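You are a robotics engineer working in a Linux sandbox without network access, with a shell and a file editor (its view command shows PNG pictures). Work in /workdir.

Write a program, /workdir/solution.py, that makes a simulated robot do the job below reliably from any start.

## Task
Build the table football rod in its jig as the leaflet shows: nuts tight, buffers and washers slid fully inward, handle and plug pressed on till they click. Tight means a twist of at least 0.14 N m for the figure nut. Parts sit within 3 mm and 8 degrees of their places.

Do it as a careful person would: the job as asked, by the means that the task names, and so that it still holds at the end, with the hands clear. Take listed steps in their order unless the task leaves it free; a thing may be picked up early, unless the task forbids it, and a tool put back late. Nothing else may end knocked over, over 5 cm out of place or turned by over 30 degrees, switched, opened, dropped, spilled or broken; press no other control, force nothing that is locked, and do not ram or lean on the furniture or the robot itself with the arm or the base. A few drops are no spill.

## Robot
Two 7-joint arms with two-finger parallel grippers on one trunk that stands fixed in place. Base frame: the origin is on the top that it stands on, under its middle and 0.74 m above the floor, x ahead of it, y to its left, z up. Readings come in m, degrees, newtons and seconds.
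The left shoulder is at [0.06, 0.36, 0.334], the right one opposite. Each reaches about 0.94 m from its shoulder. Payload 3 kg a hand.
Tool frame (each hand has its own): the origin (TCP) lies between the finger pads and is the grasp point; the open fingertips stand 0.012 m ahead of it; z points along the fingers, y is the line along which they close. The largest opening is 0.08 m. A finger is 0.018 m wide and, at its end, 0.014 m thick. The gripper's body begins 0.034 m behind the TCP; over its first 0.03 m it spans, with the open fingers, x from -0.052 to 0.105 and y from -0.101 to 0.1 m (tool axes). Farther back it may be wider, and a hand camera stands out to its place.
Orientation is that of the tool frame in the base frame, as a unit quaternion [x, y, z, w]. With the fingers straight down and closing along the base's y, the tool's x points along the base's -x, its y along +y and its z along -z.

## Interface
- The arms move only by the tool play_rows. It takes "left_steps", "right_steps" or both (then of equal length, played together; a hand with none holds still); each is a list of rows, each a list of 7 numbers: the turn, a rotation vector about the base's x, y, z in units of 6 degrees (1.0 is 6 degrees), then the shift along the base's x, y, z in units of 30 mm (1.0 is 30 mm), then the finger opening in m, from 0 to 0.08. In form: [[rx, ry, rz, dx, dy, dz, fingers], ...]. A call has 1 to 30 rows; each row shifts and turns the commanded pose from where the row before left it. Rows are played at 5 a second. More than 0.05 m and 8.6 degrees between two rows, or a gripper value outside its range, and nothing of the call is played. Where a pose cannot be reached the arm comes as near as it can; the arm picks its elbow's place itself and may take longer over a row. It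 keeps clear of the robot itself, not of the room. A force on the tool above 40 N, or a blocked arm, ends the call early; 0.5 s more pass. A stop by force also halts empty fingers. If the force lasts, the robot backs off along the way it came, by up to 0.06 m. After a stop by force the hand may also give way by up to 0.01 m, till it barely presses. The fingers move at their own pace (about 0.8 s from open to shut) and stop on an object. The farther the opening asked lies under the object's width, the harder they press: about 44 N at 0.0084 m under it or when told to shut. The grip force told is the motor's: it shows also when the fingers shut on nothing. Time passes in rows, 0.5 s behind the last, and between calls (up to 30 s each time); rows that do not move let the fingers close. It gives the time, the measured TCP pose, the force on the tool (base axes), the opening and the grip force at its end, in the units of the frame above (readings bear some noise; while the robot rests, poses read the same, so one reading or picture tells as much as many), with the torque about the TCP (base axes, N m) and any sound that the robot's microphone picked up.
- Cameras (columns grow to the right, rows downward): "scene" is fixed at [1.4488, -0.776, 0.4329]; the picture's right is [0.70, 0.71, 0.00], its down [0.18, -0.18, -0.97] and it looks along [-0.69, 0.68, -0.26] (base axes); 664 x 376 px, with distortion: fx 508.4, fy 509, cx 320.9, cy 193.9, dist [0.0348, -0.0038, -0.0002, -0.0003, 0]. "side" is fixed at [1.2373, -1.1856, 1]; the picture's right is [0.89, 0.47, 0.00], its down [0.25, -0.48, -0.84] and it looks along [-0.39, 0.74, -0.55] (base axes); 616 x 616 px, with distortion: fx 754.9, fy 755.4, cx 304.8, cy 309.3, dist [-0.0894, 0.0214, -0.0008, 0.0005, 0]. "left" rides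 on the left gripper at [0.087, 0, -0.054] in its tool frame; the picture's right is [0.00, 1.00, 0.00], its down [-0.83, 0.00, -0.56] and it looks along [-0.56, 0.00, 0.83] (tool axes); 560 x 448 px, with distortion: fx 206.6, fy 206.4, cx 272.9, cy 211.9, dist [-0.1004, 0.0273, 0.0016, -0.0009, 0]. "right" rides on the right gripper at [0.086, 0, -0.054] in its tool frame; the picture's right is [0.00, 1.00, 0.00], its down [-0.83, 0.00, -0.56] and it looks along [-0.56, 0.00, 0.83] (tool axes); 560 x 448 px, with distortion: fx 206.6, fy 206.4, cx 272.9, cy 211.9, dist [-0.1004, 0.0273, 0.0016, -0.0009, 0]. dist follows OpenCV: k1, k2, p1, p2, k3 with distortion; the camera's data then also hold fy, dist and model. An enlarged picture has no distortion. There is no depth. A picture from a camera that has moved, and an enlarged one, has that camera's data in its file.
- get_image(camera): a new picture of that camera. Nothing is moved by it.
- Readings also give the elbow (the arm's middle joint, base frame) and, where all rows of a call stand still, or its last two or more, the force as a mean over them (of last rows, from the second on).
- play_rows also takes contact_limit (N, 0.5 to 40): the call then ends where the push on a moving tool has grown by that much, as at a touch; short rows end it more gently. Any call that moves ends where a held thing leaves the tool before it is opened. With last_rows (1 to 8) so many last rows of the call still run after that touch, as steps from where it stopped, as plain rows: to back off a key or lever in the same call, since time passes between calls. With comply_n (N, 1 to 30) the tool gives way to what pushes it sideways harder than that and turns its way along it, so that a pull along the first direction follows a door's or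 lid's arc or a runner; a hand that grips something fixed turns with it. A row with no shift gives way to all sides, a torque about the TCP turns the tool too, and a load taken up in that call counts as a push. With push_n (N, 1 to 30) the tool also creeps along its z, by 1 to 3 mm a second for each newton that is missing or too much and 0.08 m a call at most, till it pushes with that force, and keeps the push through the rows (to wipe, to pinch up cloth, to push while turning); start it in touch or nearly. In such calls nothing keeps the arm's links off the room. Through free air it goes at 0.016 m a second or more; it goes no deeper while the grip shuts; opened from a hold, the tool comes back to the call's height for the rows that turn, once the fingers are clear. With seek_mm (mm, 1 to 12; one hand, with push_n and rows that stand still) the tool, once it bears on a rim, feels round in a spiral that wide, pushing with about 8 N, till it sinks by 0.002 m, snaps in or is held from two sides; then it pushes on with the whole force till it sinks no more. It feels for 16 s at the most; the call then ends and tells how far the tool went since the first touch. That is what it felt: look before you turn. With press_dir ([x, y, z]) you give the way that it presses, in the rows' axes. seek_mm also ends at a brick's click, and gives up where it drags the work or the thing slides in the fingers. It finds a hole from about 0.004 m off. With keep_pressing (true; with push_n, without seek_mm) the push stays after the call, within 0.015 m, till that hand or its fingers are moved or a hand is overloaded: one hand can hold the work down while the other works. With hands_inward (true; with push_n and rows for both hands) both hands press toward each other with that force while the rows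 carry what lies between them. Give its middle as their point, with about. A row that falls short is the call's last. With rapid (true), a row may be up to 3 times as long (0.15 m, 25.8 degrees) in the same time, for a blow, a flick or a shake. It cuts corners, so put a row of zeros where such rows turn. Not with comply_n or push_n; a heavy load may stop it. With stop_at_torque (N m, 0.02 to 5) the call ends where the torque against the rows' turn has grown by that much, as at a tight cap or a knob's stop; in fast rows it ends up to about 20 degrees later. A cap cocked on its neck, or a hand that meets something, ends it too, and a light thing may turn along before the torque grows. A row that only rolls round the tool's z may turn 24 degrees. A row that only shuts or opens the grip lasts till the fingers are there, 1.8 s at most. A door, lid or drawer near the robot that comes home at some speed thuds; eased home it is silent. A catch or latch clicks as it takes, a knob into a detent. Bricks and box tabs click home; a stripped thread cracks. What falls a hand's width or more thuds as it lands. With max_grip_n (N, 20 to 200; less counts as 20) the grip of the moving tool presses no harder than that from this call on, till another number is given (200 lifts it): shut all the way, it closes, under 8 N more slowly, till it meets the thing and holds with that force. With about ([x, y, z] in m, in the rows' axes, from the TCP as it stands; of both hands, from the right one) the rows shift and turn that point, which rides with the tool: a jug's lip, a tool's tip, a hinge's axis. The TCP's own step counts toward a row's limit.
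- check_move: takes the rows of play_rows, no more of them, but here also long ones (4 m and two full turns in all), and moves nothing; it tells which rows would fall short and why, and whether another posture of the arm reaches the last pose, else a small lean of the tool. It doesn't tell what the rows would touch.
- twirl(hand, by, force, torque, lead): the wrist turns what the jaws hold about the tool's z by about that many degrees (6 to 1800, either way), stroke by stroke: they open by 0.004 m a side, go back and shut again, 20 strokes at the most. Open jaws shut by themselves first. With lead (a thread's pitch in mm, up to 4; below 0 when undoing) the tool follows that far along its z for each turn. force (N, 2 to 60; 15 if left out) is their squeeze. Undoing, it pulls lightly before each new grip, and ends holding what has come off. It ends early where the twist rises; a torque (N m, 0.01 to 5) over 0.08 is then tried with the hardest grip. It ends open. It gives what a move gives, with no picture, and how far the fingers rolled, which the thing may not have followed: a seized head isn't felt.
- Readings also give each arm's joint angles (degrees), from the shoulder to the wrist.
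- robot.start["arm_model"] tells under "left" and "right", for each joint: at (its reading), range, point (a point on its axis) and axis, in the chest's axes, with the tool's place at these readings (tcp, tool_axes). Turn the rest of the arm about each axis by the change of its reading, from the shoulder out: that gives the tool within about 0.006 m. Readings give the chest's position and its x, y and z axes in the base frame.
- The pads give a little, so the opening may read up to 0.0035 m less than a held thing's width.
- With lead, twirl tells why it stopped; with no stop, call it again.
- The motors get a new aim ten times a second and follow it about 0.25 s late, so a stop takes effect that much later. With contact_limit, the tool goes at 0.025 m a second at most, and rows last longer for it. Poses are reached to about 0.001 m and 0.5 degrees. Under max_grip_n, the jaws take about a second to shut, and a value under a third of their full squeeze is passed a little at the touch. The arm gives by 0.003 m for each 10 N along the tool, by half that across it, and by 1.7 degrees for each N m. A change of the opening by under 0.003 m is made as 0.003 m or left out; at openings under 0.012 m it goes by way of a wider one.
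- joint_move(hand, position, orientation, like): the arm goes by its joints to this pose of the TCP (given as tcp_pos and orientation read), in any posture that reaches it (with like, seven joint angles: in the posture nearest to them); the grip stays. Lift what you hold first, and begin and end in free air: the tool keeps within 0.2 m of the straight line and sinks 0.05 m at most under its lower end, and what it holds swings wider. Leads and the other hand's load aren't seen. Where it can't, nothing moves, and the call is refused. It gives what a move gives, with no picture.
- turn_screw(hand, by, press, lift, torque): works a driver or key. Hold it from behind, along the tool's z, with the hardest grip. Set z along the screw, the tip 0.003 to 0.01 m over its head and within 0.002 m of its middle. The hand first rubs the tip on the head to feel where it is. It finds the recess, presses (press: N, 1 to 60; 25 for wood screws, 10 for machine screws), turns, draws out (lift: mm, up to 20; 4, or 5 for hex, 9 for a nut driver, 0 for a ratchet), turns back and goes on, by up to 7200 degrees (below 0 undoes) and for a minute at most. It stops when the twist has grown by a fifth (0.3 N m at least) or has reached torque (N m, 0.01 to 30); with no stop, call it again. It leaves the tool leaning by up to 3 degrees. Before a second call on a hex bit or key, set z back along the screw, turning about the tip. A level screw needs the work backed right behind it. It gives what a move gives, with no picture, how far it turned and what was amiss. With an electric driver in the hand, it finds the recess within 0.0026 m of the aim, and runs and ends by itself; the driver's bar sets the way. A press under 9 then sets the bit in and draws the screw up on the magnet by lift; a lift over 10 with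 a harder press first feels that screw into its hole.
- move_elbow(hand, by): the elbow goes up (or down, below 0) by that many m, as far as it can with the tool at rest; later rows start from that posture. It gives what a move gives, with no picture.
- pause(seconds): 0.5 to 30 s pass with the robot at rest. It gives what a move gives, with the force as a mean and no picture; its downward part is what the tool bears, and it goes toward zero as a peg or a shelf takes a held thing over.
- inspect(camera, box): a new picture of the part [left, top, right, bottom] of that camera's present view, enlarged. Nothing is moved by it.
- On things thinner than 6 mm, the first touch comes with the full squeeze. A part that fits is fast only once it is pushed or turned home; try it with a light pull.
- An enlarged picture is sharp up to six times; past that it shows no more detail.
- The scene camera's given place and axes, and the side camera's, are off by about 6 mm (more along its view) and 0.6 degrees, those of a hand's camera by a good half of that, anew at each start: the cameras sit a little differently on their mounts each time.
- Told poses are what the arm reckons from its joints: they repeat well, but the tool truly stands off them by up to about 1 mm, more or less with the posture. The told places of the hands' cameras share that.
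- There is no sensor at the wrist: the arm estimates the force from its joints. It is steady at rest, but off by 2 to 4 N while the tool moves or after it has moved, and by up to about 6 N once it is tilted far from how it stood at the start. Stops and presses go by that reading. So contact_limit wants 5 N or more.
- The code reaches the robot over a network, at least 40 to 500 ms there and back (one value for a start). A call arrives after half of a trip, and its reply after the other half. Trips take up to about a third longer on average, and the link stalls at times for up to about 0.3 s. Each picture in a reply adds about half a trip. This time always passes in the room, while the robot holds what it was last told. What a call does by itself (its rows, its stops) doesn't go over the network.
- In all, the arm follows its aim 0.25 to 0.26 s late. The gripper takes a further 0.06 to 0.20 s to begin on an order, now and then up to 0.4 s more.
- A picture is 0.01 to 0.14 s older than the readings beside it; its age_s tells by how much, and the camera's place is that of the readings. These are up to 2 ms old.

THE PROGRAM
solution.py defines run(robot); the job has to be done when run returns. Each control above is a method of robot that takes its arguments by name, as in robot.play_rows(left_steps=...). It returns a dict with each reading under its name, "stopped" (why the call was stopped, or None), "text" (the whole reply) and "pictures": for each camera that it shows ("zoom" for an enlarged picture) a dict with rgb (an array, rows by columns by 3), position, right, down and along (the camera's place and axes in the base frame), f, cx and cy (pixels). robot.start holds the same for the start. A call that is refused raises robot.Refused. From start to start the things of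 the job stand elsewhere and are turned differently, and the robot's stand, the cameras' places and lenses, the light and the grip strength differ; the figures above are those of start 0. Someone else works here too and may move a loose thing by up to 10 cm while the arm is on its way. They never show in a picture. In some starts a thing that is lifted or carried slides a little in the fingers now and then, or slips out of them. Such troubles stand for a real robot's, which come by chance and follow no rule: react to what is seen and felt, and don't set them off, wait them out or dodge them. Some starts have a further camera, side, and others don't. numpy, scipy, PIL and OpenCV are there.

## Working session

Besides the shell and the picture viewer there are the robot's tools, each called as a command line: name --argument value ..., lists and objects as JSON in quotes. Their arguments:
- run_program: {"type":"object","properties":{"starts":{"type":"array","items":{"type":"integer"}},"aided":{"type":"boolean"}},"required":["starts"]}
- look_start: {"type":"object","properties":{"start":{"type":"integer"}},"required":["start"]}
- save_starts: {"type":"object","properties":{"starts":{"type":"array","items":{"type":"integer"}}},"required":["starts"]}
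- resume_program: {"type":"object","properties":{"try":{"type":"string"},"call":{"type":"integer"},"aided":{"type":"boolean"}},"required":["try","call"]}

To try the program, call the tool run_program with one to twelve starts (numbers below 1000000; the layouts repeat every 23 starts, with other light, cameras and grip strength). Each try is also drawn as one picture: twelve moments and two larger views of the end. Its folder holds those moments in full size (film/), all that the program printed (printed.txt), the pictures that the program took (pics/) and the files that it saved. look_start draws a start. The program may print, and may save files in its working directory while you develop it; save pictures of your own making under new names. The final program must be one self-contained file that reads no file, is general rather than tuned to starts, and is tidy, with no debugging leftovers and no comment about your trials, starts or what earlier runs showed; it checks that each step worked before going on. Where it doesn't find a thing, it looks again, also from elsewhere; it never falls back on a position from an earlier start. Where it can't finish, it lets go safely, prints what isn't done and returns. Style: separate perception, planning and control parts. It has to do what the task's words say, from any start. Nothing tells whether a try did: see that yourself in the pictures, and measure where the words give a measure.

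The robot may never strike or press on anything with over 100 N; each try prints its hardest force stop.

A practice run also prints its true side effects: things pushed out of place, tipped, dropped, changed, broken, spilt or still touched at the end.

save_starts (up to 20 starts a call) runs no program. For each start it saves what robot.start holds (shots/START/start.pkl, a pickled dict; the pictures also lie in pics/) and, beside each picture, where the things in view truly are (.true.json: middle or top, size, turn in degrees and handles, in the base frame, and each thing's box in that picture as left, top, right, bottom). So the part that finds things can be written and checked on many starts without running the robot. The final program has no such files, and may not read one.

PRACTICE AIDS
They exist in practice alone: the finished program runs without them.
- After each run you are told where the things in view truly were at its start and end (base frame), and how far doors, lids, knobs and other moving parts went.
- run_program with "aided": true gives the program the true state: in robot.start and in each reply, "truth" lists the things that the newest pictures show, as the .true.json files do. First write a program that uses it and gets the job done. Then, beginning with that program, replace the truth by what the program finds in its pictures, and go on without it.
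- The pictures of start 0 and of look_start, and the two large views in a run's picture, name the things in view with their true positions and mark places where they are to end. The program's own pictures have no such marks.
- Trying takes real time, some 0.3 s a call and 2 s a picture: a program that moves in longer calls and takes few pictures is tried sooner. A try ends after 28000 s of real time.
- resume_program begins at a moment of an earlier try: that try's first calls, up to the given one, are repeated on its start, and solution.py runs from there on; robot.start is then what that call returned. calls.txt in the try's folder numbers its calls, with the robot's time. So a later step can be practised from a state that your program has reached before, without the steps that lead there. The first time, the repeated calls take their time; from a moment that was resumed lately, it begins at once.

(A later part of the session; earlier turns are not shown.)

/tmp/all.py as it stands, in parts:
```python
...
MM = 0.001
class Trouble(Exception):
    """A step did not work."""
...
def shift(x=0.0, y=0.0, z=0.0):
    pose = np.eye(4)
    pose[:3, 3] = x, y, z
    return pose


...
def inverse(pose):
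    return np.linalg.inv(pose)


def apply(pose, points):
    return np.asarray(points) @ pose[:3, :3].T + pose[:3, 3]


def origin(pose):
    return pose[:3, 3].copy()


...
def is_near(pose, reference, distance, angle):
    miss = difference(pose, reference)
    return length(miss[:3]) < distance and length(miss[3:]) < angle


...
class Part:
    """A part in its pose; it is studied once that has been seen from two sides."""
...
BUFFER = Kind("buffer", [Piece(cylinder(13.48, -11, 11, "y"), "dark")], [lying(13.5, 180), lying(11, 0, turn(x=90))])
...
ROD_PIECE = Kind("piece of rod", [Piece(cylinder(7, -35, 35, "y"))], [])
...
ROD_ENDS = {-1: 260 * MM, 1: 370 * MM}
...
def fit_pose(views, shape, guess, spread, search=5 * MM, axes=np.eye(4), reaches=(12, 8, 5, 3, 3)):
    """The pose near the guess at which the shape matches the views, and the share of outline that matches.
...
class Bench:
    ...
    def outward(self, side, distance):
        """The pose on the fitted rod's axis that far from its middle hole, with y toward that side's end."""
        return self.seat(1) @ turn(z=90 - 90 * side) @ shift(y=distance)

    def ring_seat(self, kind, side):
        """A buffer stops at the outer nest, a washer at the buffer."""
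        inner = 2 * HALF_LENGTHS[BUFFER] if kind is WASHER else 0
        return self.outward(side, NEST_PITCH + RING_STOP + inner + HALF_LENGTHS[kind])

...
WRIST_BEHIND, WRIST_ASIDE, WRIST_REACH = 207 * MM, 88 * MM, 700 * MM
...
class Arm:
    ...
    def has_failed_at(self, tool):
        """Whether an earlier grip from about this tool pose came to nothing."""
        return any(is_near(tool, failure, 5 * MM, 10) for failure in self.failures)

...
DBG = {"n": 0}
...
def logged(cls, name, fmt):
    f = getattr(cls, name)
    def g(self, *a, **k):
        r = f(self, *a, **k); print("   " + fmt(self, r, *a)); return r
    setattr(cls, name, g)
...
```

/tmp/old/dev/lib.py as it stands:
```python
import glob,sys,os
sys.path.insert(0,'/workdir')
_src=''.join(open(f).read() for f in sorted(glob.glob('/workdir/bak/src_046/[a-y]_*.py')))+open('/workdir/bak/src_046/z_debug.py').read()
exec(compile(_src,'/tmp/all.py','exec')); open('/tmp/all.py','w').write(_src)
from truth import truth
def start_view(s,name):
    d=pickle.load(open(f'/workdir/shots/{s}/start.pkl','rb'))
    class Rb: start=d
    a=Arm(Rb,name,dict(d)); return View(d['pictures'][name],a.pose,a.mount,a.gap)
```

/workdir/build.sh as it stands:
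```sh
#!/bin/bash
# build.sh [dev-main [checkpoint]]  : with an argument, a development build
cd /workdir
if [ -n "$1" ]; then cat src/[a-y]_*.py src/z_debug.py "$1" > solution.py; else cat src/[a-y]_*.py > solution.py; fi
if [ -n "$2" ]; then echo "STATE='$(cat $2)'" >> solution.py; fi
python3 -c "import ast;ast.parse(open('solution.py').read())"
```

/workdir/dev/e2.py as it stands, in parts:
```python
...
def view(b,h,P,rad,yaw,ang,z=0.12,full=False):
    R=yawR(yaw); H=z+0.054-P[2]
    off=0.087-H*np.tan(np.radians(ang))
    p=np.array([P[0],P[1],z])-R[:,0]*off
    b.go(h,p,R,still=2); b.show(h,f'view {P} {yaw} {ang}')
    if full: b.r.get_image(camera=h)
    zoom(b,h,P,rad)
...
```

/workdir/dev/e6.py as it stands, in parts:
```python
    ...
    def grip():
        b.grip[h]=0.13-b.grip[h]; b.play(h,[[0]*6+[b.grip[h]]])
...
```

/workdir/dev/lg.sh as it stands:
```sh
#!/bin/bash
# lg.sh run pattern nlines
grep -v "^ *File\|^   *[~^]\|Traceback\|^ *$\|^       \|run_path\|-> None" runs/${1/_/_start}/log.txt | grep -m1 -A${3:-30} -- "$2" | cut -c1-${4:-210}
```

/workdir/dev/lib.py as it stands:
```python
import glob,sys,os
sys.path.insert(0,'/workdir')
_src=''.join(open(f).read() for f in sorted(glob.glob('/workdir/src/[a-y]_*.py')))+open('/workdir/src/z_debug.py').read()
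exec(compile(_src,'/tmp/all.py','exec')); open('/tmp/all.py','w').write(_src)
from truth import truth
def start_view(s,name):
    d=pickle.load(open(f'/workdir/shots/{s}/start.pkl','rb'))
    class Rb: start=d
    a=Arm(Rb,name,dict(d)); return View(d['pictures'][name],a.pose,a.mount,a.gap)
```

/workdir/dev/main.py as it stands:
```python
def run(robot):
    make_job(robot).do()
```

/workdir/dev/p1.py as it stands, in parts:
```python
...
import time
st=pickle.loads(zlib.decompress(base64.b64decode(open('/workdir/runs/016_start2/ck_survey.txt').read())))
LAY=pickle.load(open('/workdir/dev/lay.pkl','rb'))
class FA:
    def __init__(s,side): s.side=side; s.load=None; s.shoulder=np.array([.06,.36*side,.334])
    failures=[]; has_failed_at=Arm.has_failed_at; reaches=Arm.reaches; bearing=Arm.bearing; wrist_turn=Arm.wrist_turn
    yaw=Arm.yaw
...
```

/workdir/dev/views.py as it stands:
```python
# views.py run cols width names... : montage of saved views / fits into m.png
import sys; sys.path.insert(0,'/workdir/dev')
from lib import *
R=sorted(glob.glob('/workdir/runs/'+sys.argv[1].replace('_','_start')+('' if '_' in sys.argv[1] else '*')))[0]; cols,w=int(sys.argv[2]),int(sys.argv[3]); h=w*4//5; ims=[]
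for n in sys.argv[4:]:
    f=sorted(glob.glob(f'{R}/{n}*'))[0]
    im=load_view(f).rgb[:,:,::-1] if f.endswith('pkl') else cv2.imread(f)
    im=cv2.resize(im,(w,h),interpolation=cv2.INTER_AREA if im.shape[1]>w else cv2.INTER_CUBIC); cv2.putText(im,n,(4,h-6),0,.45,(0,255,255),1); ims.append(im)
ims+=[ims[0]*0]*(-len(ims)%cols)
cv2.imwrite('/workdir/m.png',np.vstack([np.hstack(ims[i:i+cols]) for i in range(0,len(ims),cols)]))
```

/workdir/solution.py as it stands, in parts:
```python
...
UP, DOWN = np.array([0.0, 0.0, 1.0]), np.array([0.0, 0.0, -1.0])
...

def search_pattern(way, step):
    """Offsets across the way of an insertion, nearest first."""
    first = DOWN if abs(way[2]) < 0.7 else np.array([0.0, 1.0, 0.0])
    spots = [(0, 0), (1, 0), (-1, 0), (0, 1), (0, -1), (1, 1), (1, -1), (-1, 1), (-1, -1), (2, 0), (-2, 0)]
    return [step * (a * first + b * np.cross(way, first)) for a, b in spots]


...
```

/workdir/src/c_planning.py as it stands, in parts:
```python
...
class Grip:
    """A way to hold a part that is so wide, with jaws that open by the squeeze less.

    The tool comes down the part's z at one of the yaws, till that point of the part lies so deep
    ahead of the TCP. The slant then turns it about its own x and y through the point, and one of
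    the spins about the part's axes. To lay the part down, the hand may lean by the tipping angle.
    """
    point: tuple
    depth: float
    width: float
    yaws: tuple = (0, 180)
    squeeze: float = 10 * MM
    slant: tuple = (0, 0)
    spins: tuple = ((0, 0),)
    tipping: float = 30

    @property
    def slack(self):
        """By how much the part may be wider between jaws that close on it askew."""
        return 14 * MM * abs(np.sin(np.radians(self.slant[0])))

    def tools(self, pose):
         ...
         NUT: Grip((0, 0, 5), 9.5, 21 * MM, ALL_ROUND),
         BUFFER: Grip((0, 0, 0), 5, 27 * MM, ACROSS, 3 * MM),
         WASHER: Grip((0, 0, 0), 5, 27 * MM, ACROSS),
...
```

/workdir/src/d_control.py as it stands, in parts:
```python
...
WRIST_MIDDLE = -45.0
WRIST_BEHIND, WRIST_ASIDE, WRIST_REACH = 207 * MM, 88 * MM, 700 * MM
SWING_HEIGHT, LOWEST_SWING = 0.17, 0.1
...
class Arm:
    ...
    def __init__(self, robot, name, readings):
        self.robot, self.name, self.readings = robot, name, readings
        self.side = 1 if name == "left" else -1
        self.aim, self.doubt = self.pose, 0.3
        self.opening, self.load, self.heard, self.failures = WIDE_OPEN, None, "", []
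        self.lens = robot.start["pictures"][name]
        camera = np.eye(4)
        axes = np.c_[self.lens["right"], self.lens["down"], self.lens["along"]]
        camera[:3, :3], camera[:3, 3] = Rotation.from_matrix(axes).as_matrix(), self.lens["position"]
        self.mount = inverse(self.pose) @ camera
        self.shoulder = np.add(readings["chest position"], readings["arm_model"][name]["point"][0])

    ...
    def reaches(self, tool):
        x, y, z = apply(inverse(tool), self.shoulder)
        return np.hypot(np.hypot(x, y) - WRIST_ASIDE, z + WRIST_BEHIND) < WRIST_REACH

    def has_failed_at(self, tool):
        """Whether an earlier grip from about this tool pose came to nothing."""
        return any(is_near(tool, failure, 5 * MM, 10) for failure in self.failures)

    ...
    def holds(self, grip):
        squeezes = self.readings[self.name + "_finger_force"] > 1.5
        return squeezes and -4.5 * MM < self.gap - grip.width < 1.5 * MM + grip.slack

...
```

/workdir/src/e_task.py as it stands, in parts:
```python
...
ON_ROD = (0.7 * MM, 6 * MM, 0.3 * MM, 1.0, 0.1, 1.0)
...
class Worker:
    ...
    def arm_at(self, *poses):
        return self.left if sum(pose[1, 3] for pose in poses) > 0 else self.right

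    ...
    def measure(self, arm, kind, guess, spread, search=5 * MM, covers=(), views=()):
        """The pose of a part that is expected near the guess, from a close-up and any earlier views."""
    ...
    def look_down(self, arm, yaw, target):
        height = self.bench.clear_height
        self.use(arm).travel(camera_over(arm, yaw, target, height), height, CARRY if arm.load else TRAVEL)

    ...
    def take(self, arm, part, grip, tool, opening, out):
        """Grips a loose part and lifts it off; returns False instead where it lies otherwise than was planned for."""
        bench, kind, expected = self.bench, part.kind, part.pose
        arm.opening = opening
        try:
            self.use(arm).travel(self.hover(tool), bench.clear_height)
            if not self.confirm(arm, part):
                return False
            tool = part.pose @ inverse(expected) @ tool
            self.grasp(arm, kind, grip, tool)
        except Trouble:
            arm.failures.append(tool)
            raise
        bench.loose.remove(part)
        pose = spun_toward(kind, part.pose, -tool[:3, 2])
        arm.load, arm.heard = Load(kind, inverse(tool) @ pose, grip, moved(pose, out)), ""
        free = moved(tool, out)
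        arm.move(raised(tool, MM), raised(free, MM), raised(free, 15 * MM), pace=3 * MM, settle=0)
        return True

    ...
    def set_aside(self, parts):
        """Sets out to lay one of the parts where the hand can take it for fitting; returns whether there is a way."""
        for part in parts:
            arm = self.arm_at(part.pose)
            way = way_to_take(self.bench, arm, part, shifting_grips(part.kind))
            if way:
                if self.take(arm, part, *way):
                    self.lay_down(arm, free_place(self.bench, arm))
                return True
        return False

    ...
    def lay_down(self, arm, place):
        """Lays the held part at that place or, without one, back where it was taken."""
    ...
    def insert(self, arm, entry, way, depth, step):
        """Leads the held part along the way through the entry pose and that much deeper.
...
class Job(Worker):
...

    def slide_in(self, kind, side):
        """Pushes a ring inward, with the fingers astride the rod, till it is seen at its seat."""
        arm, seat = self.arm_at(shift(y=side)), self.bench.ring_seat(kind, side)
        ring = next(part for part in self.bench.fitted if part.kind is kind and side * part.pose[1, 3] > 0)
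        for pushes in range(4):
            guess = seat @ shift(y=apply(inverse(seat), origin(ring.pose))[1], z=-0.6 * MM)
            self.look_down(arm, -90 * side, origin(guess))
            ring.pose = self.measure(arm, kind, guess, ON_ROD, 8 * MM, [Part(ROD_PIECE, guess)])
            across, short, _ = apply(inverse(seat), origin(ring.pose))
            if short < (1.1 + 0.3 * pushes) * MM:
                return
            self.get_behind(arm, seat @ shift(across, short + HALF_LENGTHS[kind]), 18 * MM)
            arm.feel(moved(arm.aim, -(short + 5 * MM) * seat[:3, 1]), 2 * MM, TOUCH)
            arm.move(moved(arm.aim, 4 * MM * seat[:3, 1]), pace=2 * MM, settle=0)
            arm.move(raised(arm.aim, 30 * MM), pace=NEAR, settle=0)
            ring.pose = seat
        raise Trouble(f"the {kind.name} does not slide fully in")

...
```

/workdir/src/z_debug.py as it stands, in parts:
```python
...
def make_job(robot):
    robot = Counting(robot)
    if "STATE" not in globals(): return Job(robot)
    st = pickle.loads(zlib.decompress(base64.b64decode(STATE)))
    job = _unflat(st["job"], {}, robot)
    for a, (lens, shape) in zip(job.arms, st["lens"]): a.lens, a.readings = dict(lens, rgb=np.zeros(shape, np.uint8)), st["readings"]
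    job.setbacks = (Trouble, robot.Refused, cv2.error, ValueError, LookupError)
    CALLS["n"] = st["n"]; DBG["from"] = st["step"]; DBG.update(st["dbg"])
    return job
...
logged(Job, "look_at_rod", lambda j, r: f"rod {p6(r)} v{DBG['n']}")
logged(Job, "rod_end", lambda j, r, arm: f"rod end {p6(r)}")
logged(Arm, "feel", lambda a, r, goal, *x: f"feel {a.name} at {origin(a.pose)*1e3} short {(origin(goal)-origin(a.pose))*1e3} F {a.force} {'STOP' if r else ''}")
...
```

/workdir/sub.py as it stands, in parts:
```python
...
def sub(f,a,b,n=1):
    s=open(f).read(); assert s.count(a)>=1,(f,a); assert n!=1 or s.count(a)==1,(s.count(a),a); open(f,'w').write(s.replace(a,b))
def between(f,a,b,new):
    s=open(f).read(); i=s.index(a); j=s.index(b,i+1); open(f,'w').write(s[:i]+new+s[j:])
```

```bash
cd /workdir; (cd dev; python3 p1.py > /tmp/p1_old.txt); python3 - <<'EOF'
import sys; sys.path.insert(0,'/workdir')
from sub import *
sub(D,'''WRIST_BEHIND, WRIST_ASIDE, WRIST_REACH = 207 * MM, 88 * MM, 700 * MM''','''WRIST_BEHIND, WRIST_ASIDE = 207 * MM, 88 * MM
WRIST_NEAREST, WRIST_FARTHEST = 245 * MM, 700 * MM''')
sub(D,'''        return np.hypot(np.hypot(x, y) - WRIST_ASIDE, z + WRIST_BEHIND) < WRIST_REACH''','''        return WRIST_NEAREST < np.hypot(np.hypot(x, y) - WRIST_ASIDE, z + WRIST_BEHIND) < WRIST_FARTHEST''')
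sub(D,'''    def has_failed_at(self, tool):
        """Whether an earlier grip from about this tool pose came to nothing."""
        return any(is_near(tool, failure, 5 * MM, 10) for failure in self.failures)''','''    def has_tried(self, tool):
        """Whether about this tool pose has been tried in vain on what still lies there."""
        return any(is_near(tool, earlier, 5 * MM, 10) for earlier in self.tried)''')
sub(D,"self.heard, self.failures =","self.heard, self.tried =")
import re
for f in (C,T):
    s=open(f).read().replace("has_failed_at","has_tried").replace("arm.failures","arm.tried"); open(f,"w").write(s)
sub(T,'''                if self.take(arm, part, *way):
                    self.lay_down(''','''                if self.take(arm, part, *way):
                    arm.tried.append(way[1])
                    self.lay_down(''')
sub(C,'''    """A way to hold a part that is so wide, with jaws that open by the squeeze less.
''','''    """A way to hold a part that is so wide, with jaws that open by the squeeze less and sink in by up to the give.
''')
sub(C,'''    squeeze: float = 10 * MM
''','''    squeeze: float = 10 * MM
    give: float = 4.5 * MM
''')
sub(C,"ACROSS, 3 * MM),","ACROSS, squeeze=5.5 * MM, give=7 * MM),")
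sub(D,"squeezes and -4.5 * MM < self.gap","squeezes and -grip.give < self.gap")
between(T,'''    def slide_in(self, kind, side):''','''            if short < (1.1''','''    def find_ring(self, arm, ring, seat):
        """Renews the pose of a ring on the rod. It is sought where it was left, then from its seat to the rod's end."""
        left, end = (apply(inverse(seat), origin(pose))[1]
                     for pose in (ring.pose, self.bench.outward(arm.side, ROD_ENDS[arm.side])))
        for short in (left, *np.arange(0, end, 6 * MM)):
            guess = seat @ shift(y=short, z=-0.6 * MM)
            self.look_down(arm, -90 * arm.side, origin(guess))
            with contextlib.suppress(Trouble):
                ring.pose = self.measure(arm, ring.kind, guess, ON_ROD, 8 * MM, [Part(ROD_PIECE, guess)])
                return
        raise Trouble(f"the {ring.kind.name} does not show on the rod")

    def slide_in(self, kind, side):
        """Pushes a ring inward, with the fingers astride the rod, till it is seen at its seat."""
        arm, seat = self.arm_at(shift(y=side)), self.bench.ring_seat(kind, side)
        ring = next(part for part in self.bench.fitted if part.kind is kind and side * part.pose[1, 3] > 0)
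        for pushes in range(4):
            self.find_ring(arm, ring, seat)
            across, short, _ = apply(inverse(seat), origin(ring.pose))
''')
EOF
cat sub.py; grep -n "def find_ring" -A32 src/e_task.py; sed -i 's/failures=\[\]; has_failed_at=Arm.has_failed_at/tried=[]; has_tried=Arm.has_tried/' dev/p*.py; grep -n "failures\|has_failed" dev/*.py | head; cd dev; python3 p1.py > /tmp/p1_new.txt; diff <(sed 's/ [0-9.]*s / /' /tmp/p1_old.txt) <(sed 's/ [0-9.]*s / /' /tmp/p1_new.txt)
```

```text
A,B,C,D,T,Z=['/workdir/src/'+n for n in('a_model.py','b_perception.py','c_planning.py','d_control.py','e_task.py','z_debug.py')]
def sub(f,a,b,n=1):
    s=open(f).read(); assert s.count(a)>=1,(f,a); assert n!=1 or s.count(a)==1,(s.count(a),a); open(f,'w').write(s.replace(a,b))
def between(f,a,b,new):
    s=open(f).read(); i=s.index(a); j=s.index(b,i+1); open(f,'w').write(s[:i]+new+s[j:])
618:    def find_ring(self, arm, ring, seat):
619-        """Renews the pose of a ring on the rod. It is sought where it was left, then from its seat to the rod's end."""
620-        left, end = (apply(inverse(seat), origin(pose))[1]
621-                     for pose in (ring.pose, self.bench.outward(arm.side, ROD_ENDS[arm.side])))
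622-        for short in (left, *np.arange(0, end, 6 * MM)):
623-            guess = seat @ shift(y=short, z=-0.6 * MM)
624-            self.look_down(arm, -90 * arm.side, origin(guess))
625-            with contextlib.suppress(Trouble):
626-                ring.pose = self.measure(arm, ring.kind, guess, ON_ROD, 8 * MM, [Part(ROD_PIECE, guess)])
627-                return
628-        raise Trouble(f"the {ring.kind.name} does not show on the rod")
629-
630-    def slide_in(self, kind, side):
631-        """Pushes a ring inward, with the fingers astride the rod, till it is seen at its seat."""
632-        arm, seat = self.arm_at(shift(y=side)), self.bench.ring_seat(kind, side)
633-        ring = next(part for part in self.bench.fitted if part.kind is kind and side * part.pose[1, 3] > 0)
634-        for pushes in range(4):
635-            self.find_ring(arm, ring, seat)
636-            across, short, _ = apply(inverse(seat), origin(ring.pose))
637-            if short < (1.1 + 0.3 * pushes) * MM:
638-                return
639-            self.get_behind(arm, seat @ shift(across, short + HALF_LENGTHS[kind]), 18 * MM)
640-            arm.feel(moved(arm.aim, -(short + 5 * MM) * seat[:3, 1]), 2 * MM, TOUCH)
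641-            arm.move(moved(arm.aim, 4 * MM * seat[:3, 1]), pace=2 * MM, settle=0)
642-            arm.move(raised(arm.aim, 30 * MM), pace=NEAR, settle=0)
643-            ring.pose = seat
644-        raise Trouble(f"the {kind.name} does not slide fully in")
645-
646-    def put_handle_on(self):
647-        arm = self.left
648-        end = self.rod_end(arm)
649-        entry, way = end @ shift(y=HALF_LENGTHS[HANDLE]), -end[:3, 1]
650-        self.fetch(HANDLE, entry, arm)
14c14
< 11 move g70.0 s0 z13 [395. 310. -75.]->[408. 408. 180.]; move g1.0 s0 z13 [579. 226. 173.]->[576. 224.   0.]; |; L14; L14; L14
---
> 11 move g70.0 s0 z13 [395. 310. -75.]->[392. 416.   0.]; move g1.0 s0 z13 [579. 226. 173.]->[576. 224.   0.]; |; L14; L14; L14
```

```bash
cd /workdir; python3 - <<'EOF'
import sys; sys.path.insert(0,'/workdir')
from sub import *
sub(Z,'''    job.setbacks = (''','''    for a in job.arms: a.tried = vars(a).get("tried", vars(a).get("failures"))
    job.setbacks = (''')
sub(Z,'''logged(Job, "rod_end"''','''_hp = held_pose
def held_pose(view, kind, held):
    p = _hp(view, kind, held)
    if p is not None and kind is not BUFFER: DBG["draw"] = False; fit_pose([view], kind.shape, view.tool @ p, [1e-4] * 3 + [.01] * 3, 0); DBG["draw"] = True
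    return p
logged(Job, "rod_end"''')
EOF
./build.sh dev/main.py runs/054_start88/ck_371.txt
```

```text
(no output)
```

resume_program --try "054_start88" --call 371

```text
start 88: the program ran to its end; ended at 1504 s after 211 calls; force stops 0; side effects: none; picture: runs/056_start88/film.png
truly, at the start (base frame, m): figure back middle [0.62, -0.225, 0.028], turned 90.0 degrees; figure front middle [0.507, 0.297, 0.016], turned 63.0 degrees; figure back middle [0.62, -0.155, 0.028], turned 90.0 degrees; figure front middle [0.641, 0.281, 0.016], turned 60.0 degrees; figure back middle [0.62, -0.085, 0.028], turned 90.0 degrees; figure front middle [0.404, 0.268, 0.016], turned -170.0 degrees; football rod middle [0.361, 0.065, 0.035], turned 180.0 degrees; rod buffer middle [0.651, -0.315, 0.022], turned 180.0 degrees; rod washer middle [0.578, -0.315, 0.022], turned 0.0 degrees; rod buffer middle [0.581, 0.445, 0.022], turned 180.0 degrees; rod washer middle [0.578, 0.375, 0.022], turned 0.0 degrees; figure nut middle [0.66, 0.01, 0.014], turned 90.0 degrees; figure nut middle [0.66, 0.06, 0.014], turned 90.0 degrees; figure nut middle [0.66, 0.11, 0.014], turned 90.0 degrees; rod handle middle [0.651, 0.43, 0.025], turned 180.0 degrees; handle plug middle [0.596, 0.081, 0.022], turned -124.0 degrees
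truly, at the end (base frame, m): figure back middle [0.472, -0.156, 0.06], turned 90.0 degrees; figure front middle [0.472, -0.157, 0.062], turned 90.0 degrees; figure back middle [0.472, -0.006, 0.06], turned 90.0 degrees; figure front middle [0.472, -0.006, 0.062], turned 89.0 degrees; figure back middle [0.472, 0.144, 0.06], turned 90.0 degrees; figure front middle [0.472, 0.145, 0.062], turned 90.0 degrees; football rod middle [0.455, 0.048, 0.055], turned 0.0 degrees; rod buffer middle [0.454, -0.185, 0.054], turned 179.0 degrees; rod washer middle [0.455, -0.198, 0.054], turned 0.0 degrees; rod buffer middle [0.455, 0.174, 0.054], turned 180.0 degrees; rod washer middle [0.455, 0.188, 0.054], turned 0.0 degrees; figure nut middle [0.455, -0.156, 0.074], turned 59.0 degrees; figure nut middle [0.455, -0.006, 0.074], turned 69.0 degrees; figure nut middle [0.455, 0.144, 0.074], turned 67.0 degrees; rod handle middle [0.455, 0.353, 0.055], turned -180.0 degrees; handle plug middle [0.455, 0.405, 0.055], turned -180.0 degrees
The rod is built.
```

```bash
cd /workdir; dev/lg.sh 056_88 "== left buffer" 16 200; ./build.sh dev/main.py runs/054_start91/ck_430.txt
```

```text
== left buffer (call 371 t 1119.1 v121 fit110)
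   measure figure [454.61 145.22  54.97   0.02  -0.04   1.34] d [-0.91  0.52 -0.15  0.02 -0.04  1.48] share 0.91 fit111
   measure rod [454.64 328.55  54.33  -0.07  -0.     0.12] d [-1.33  0.84 -0.8  -0.07 -0.    0.26] share 1.00 fit112
   rod end [454.65 365.22  54.2   -0.2    0.    -0.01]
   confirm buffer [581.24 445.03  22.62  -0.    -0.    -0.05] True share 1.00 fit113
   feel left at [581.3 444.7  27.7] short [-0.06  0.33 -0.08] F [-0.1 -0.8 -0.4] 
   took buffer (0, 0, 0) slant (0, 0) tool [581.23 445.01  42.6  180.    -0.    89.95] lean 0 held [  0.   0.   5. 180.   0.  90.] gap 23.4
   feel left at [454.8 382.1  59.1] short [-0.15  0.14  0.04] F [ 0.4  1.1 -0.5] 
   load [454.6  383.24  54.44  -0.4    0.12  -0.29] held [  1.14  -0.17   4.66 179.69   0.13  90.46] gap 23.2 F [ 0.4  1.1 -0.5] share 1.00 fit114
   [396 play_rows t=1163.2] stopped in row 13 (left hand): touch; 
   feel left at [455.1 370.2  59.1] short [-0.26 -3.13 -0.26] F [ 0.   0.9 -2.9] STOP
   load [454.89 371.81  54.65  -1.72   0.11   0.22] held [  1.62  -0.17   4.45 178.36   0.13  90.42] gap 25.1 F [ 0.   0.9 -2.9] share 0.97 fit115
   load [454.64 383.22  53.82  -2.03  -0.3   -0.26] held [  1.5   -0.17   4.58 177.8    0.14  90.42] gap 25.6 F [-0.2  1.1 -2.2] share 0.97 fit116
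   [401 play_rows t=1170.8] stopped in row 10 (left hand): touch; 
   feel left at [454.6 372.1  58. ] short [ 0.24 -5.54 -0.49] F [-0.9  1.2 -1.9] STOP
   load [454.39 373.73  53.42  -0.57   0.1    0.21] held [  1.46  -0.17   4.64 177.24   0.15  90.44] gap 25.6 F [-0.9  1.2 -1.9] share 1.00 fit117
   load [454.64 382.15  52.24  -1.44  -0.3   -0.3 ] held [  1.41  -0.17   4.7  176.78   0.15  90.45] gap 25.6 F [-0.7 -0.1 -1.5] share 0.95 fit118
```

resume_program --try "054_start91" --call 430

```text
start 91: the program ran to its end; ended at 1404 s after 137 calls; force stops 0; side effects: none; picture: runs/057_start91/film.png
truly, at the start (base frame, m): figure back middle [0.62, -0.225, 0.028], turned 90.0 degrees; figure front middle [0.432, 0.336, 0.016], turned -27.0 degrees; figure back middle [0.62, -0.155, 0.028], turned 90.0 degrees; figure front middle [0.617, 0.228, 0.016], turned -68.0 degrees; figure back middle [0.62, -0.085, 0.028], turned 90.0 degrees; figure front middle [0.502, 0.282, 0.016], turned 177.0 degrees; football rod middle [0.361, 0.065, 0.035], turned 180.0 degrees; rod buffer middle [0.651, -0.315, 0.022], turned 180.0 degrees; rod washer middle [0.578, -0.315, 0.022], turned 0.0 degrees; rod buffer middle [0.581, 0.445, 0.022], turned 180.0 degrees; rod washer middle [0.578, 0.375, 0.022], turned 0.0 degrees; figure nut middle [0.66, 0.01, 0.014], turned 90.0 degrees; figure nut middle [0.66, 0.06, 0.014], turned 90.0 degrees; figure nut middle [0.66, 0.11, 0.014], turned 90.0 degrees; rod handle middle [0.651, 0.43, 0.025], turned 180.0 degrees; handle plug middle [0.596, 0.081, 0.022], turned -124.0 degrees
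truly, at the end (base frame, m): figure back middle [0.472, -0.156, 0.06], turned 90.0 degrees; figure front middle [0.472, 0.144, 0.062], turned 90.0 degrees; figure back middle [0.472, -0.006, 0.06], turned 90.0 degrees; figure front middle [0.472, -0.156, 0.062], turned 90.0 degrees; figure back middle [0.473, 0.144, 0.06], turned 90.0 degrees; figure front middle [0.472, -0.005, 0.062], turned 90.0 degrees; football rod middle [0.455, 0.048, 0.055], turned 180.0 degrees; rod buffer middle [0.454, -0.186, 0.054], turned 180.0 degrees; rod washer middle [0.454, -0.199, 0.054], turned 0.0 degrees; rod buffer middle [0.455, 0.175, 0.054], turned 180.0 degrees; rod washer middle [0.456, 0.188, 0.054], turned 0.0 degrees; figure nut middle [0.454, -0.156, 0.074], turned 62.0 degrees; figure nut middle [0.455, -0.006, 0.074], turned 64.0 degrees; figure nut middle [0.455, 0.144, 0.074], turned 62.0 degrees; rod handle middle [0.456, 0.353, 0.055], turned -180.0 degrees; handle plug middle [0.456, 0.405, 0.055], turned 180.0 degrees
The rod is built.
```

```bash
cd /workdir; dev/lg.sh 056_88 "== left buffer" 40 200 | tail -25; dev/lg.sh 057_91 "== sliding the right washer" 8 200; cd dev; python3 views.py 056_88 3 500 fit114 fit115 fit116 fit117 fit118 fit119
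```

```text
   load [454.64 382.15  52.24  -1.44  -0.3   -0.3 ] held [  1.41  -0.17   4.7  176.78   0.15  90.45] gap 25.6 F [-0.7 -0.1 -1.5] share 0.95 fit118
   feel left at [455.1 366.8  59.5] short [-0.27 -0.23  0.51] F [-0.7  1.3 -0.9] 
   load [454.89 368.43  54.85  -0.56   0.26   0.2 ] held [  1.39  -0.16   4.73 176.44   0.15  90.45] gap 25.6 F [-0.7  1.3 -0.9] share 1.00 fit119
   [408 play_rows t=1181.3] stopped in row 6 (left hand): touch; 
   feel left at [455.  348.2  59.3] short [  -0.19 -171.51    0.19] F [-0.2  0.8 -3.3] STOP
== sliding the left buffer in (call 410 t 1185.0 v132 fit119)
   measure buffer [454.93 349.72  54.34  -0.04  -0.    -0.27] d [-1.1  -0.1  -0.19 -0.04 -0.   -0.13] share 1.00 fit120
   feel left at [455.4 375.2  58.2] short [-0.41 -0.48 -0.08] F [ 0.7 -0.3 -0.5] 
   feel left at [454.6 195.2  58.6] short [-0.03 -0.48 -0.47] F [ 0.   0.  -0.2] 
   measure buffer [455.24 175.37  54.34  -0.13  -0.    -0.33] d [-0.35  0.66 -0.18 -0.13 -0.   -0.19] share 0.67 fit121
== right washer (call 423 t 1220.8 v134 fit121)
   measure figure [ 454.52 -155.66   54.33    0.12   -0.03   -0.24] d [-0.28 -0.37 -0.79  0.12 -0.03 -0.1 ] share 0.92 fit122
   rod end [ 454.25 -265.66   54.33    0.      0.    179.86]
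   confirm washer [ 577.88 -315.8    22.61    0.      0.     -0.41] True share 0.90 fit123
   feel right at [ 578.1 -315.9   27.5] short [-0.22  0.1   0.11] F [0.2 0.7 0.1] 
   took washer (0, 0, 0) slant (0, 0) tool [ 577.88 -315.81   42.65  180.     -0.    -90.41] lean 0 held [  0.   0.   5. 180.   0. -90.] gap 25.4
   feel right at [ 454.3 -273.7   59.4] short [-0.07  0.04 -0.07] F [-0.3  1.3 -0.4] 
   load [ 454.21 -273.46   54.11    0.07    0.08  179.69] held [ -0.25   0.1    5.29 179.99  -0.    89.98] gap 25.4 F [-0.3  1.3 -0.4] share 0.74 fit129
   feel right at [ 454.5 -260.    59.6] short [-0.14  0.09  0.02] F [0.6 0.4 0.6] 
   load [ 454.41 -259.62   54.17   -0.03    0.08  179.71] held [ -0.39   0.1    5.43 179.88   0.    89.97] gap 25.4 F [0.6 0.4 0.6] share 0.50 fit135
   feel right at [ 454.8 -207.3   59.8] short [-0.31 -0.07 -0.04] F [-1.3  1.1  1. ] 
== sliding the right washer in (call 448 t 1267.8 v139 fit135)
   measure washer [ 454.39 -207.08   54.46    0.24    0.    179.82] d [-0.28 -0.16 -0.06 -0.24  0.   -0.04] share 1.00 fit136
   feel right at [ 454.7 -222.8   58.2] short [-0.35 -0.28 -0.08] F [0.4 1.  1.7] 
   feel right at [ 454.7 -209.2   58.2] short [-0.27 -0.13 -0.05] F [0.5 0.5 1.1] 
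== sliding the right washer in (call 430 t 1185.1 v131 fit113)
   measure washer [ 455.13 -213.96   54.64    0.1     0.    178.7 ] d [ 0.08 -3.89 -0.11 -0.1  -0.   -1.36] share 1.00 fit117
   feel right at [ 454.7 -230.1   58.5] short [ 0.45  0.14 -0.15] F [2.5 0.5 0.5] 
   feel right at [ 455.7 -209.3   58.7] short [-0.55  0.19 -0.33] F [ 1.7  0.3 -2.5] 
   measure washer [ 455.11 -197.98   54.71    0.12   -0.   -179.85] d [ 0.07  0.09 -0.04 -0.12 -0.    0.08] share 1.00 fit118
== left washer (call 446 t 1207.2 v136 fit118)
   measure figure [453.15 144.28  55.06  -0.02  -0.02   0.12] d [-1.51 -0.65 -0.29 -0.02 -0.02  0.05] share 0.91 fit119
   measure rod [453.34 327.4   54.99   0.    -0.     0.2 ] d [-1.1  -0.53 -0.36  0.   -0.    0.13] share 0.99 fit120
   rod end [453.39 364.28  54.98  -0.02   0.    -0.06]
```

View /workdir/m.png

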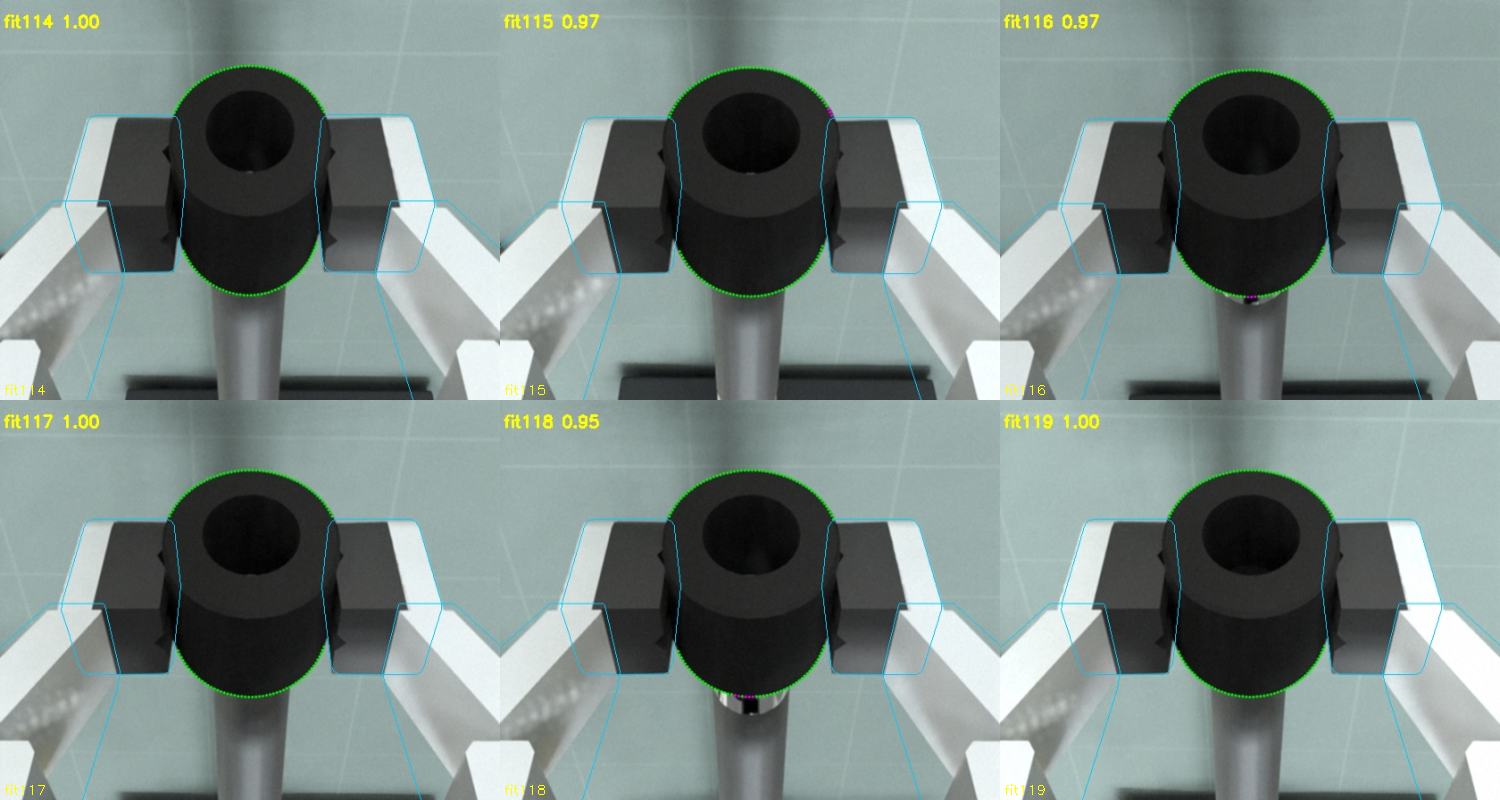

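```bash
cd /workdir; python3 - <<'EOF'
import sys; sys.path.insert(0,'/workdir')
from sub import *
between(C,'def search_pattern(','    return [step * (a','''def search_pattern(way, step):
    """Offsets across the way of an insertion, nearest first. A part may settle at a touch, so none comes twice."""
    first = DOWN if abs(way[2]) < 0.7 else np.array([0.0, 1.0, 0.0])
    spots = [(0, 0), (0, 0), (1, 0), (-1, 0), (0, 1), (0, -1), (1, 1), (1, -1), (-1, 1), (-1, -1), (2, 0), (-2, 0)]
''')
sub(C,'''    """Offsets across the way of an insertion, nearest first. A part may settle at a touch, so none comes twice."""''','''    """Offsets across the way of an insertion, nearest first. The first comes twice, as a touch may settle a part."""''')
EOF
./build.sh dev/main.py runs/054_start80/ck_103.txt; cat >> solution.py <<'EOF'
DBG["to"]="figure front 3"
EOF
```

```text
(no output)
```

resume_program --try "054_start80" --call 103

```text
start 80: the program ran to its end; ended at 389 s after 130 calls; force stops 0; side effects: none; picture: runs/058_start80/film.png
truly, at the start (base frame, m): figure back middle [0.619, -0.225, 0.028], turned 90.0 degrees; figure front middle [0.532, 0.327, 0.016], turned -87.0 degrees; figure back middle [0.619, -0.155, 0.028], turned 90.0 degrees; figure front middle [0.562, 0.228, 0.016], turned -97.0 degrees; figure back middle [0.619, -0.085, 0.028], turned 90.0 degrees; figure front middle [0.4, 0.293, 0.016], turned 15.0 degrees; football rod middle [0.361, 0.065, 0.035], turned 180.0 degrees; rod buffer middle [0.651, -0.315, 0.022], turned 180.0 degrees; rod washer middle [0.578, -0.315, 0.022], turned 0.0 degrees; rod buffer middle [0.581, 0.445, 0.022], turned 180.0 degrees; rod washer middle [0.579, 0.375, 0.022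], turned 0.0 degrees; figure nut middle [0.66, 0.01, 0.014], turned 90.0 degrees; figure nut middle [0.66, 0.06, 0.014], turned 90.0 degrees; figure nut middle [0.66, 0.11, 0.014], turned 90.0 degrees; rod handle middle [0.651, 0.43, 0.025], turned 180.0 degrees; handle plug middle [0.596, 0.081, 0.022], turned -124.0 degrees
truly, at the end (base frame, m): figure back middle [0.472, -0.156, 0.06], turned 90.0 degrees; figure front middle [0.473, -0.006, 0.062], turned 89.0 degrees; figure back middle [0.473, -0.005, 0.06], turned 90.0 degrees; figure front middle [0.473, -0.156, 0.062], turned 90.0 degrees; figure back middle [0.473, 0.145, 0.06], turned 90.0 degrees; figure front middle [0.473, 0.145, 0.062], turned 90.0 degrees; football rod middle [0.456, 0.05, 0.055], turned 180.0 degrees; rod buffer middle [0.651, -0.315, 0.022], turned 180.0 degrees; rod washer middle [0.578, -0.315, 0.022], turned 0.0 degrees; rod buffer middle [0.581, 0.445, 0.022], turned 180.0 degrees; rod washer middle [0.579, 0.375, 0.022], turned 0.0 degrees; figure nut middle [0.66, 0.01, 0.014], turned 90.0 degrees; figure nut middle [0.66, 0.06, 0.014], turned 90.0 degrees; figure nut middle [0.66, 0.11, 0.014], turned 90.0 degrees; rod handle middle [0.651, 0.43, 0.025], turned 180.0 degrees; handle plug middle [0.596, 0.081, 0.022], turned -126.0 degrees
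The rod is built.
```

```bash
cd /workdir; ./build.sh dev/main.py; cp -r src bak/src_059
```

```text
(no output)
```

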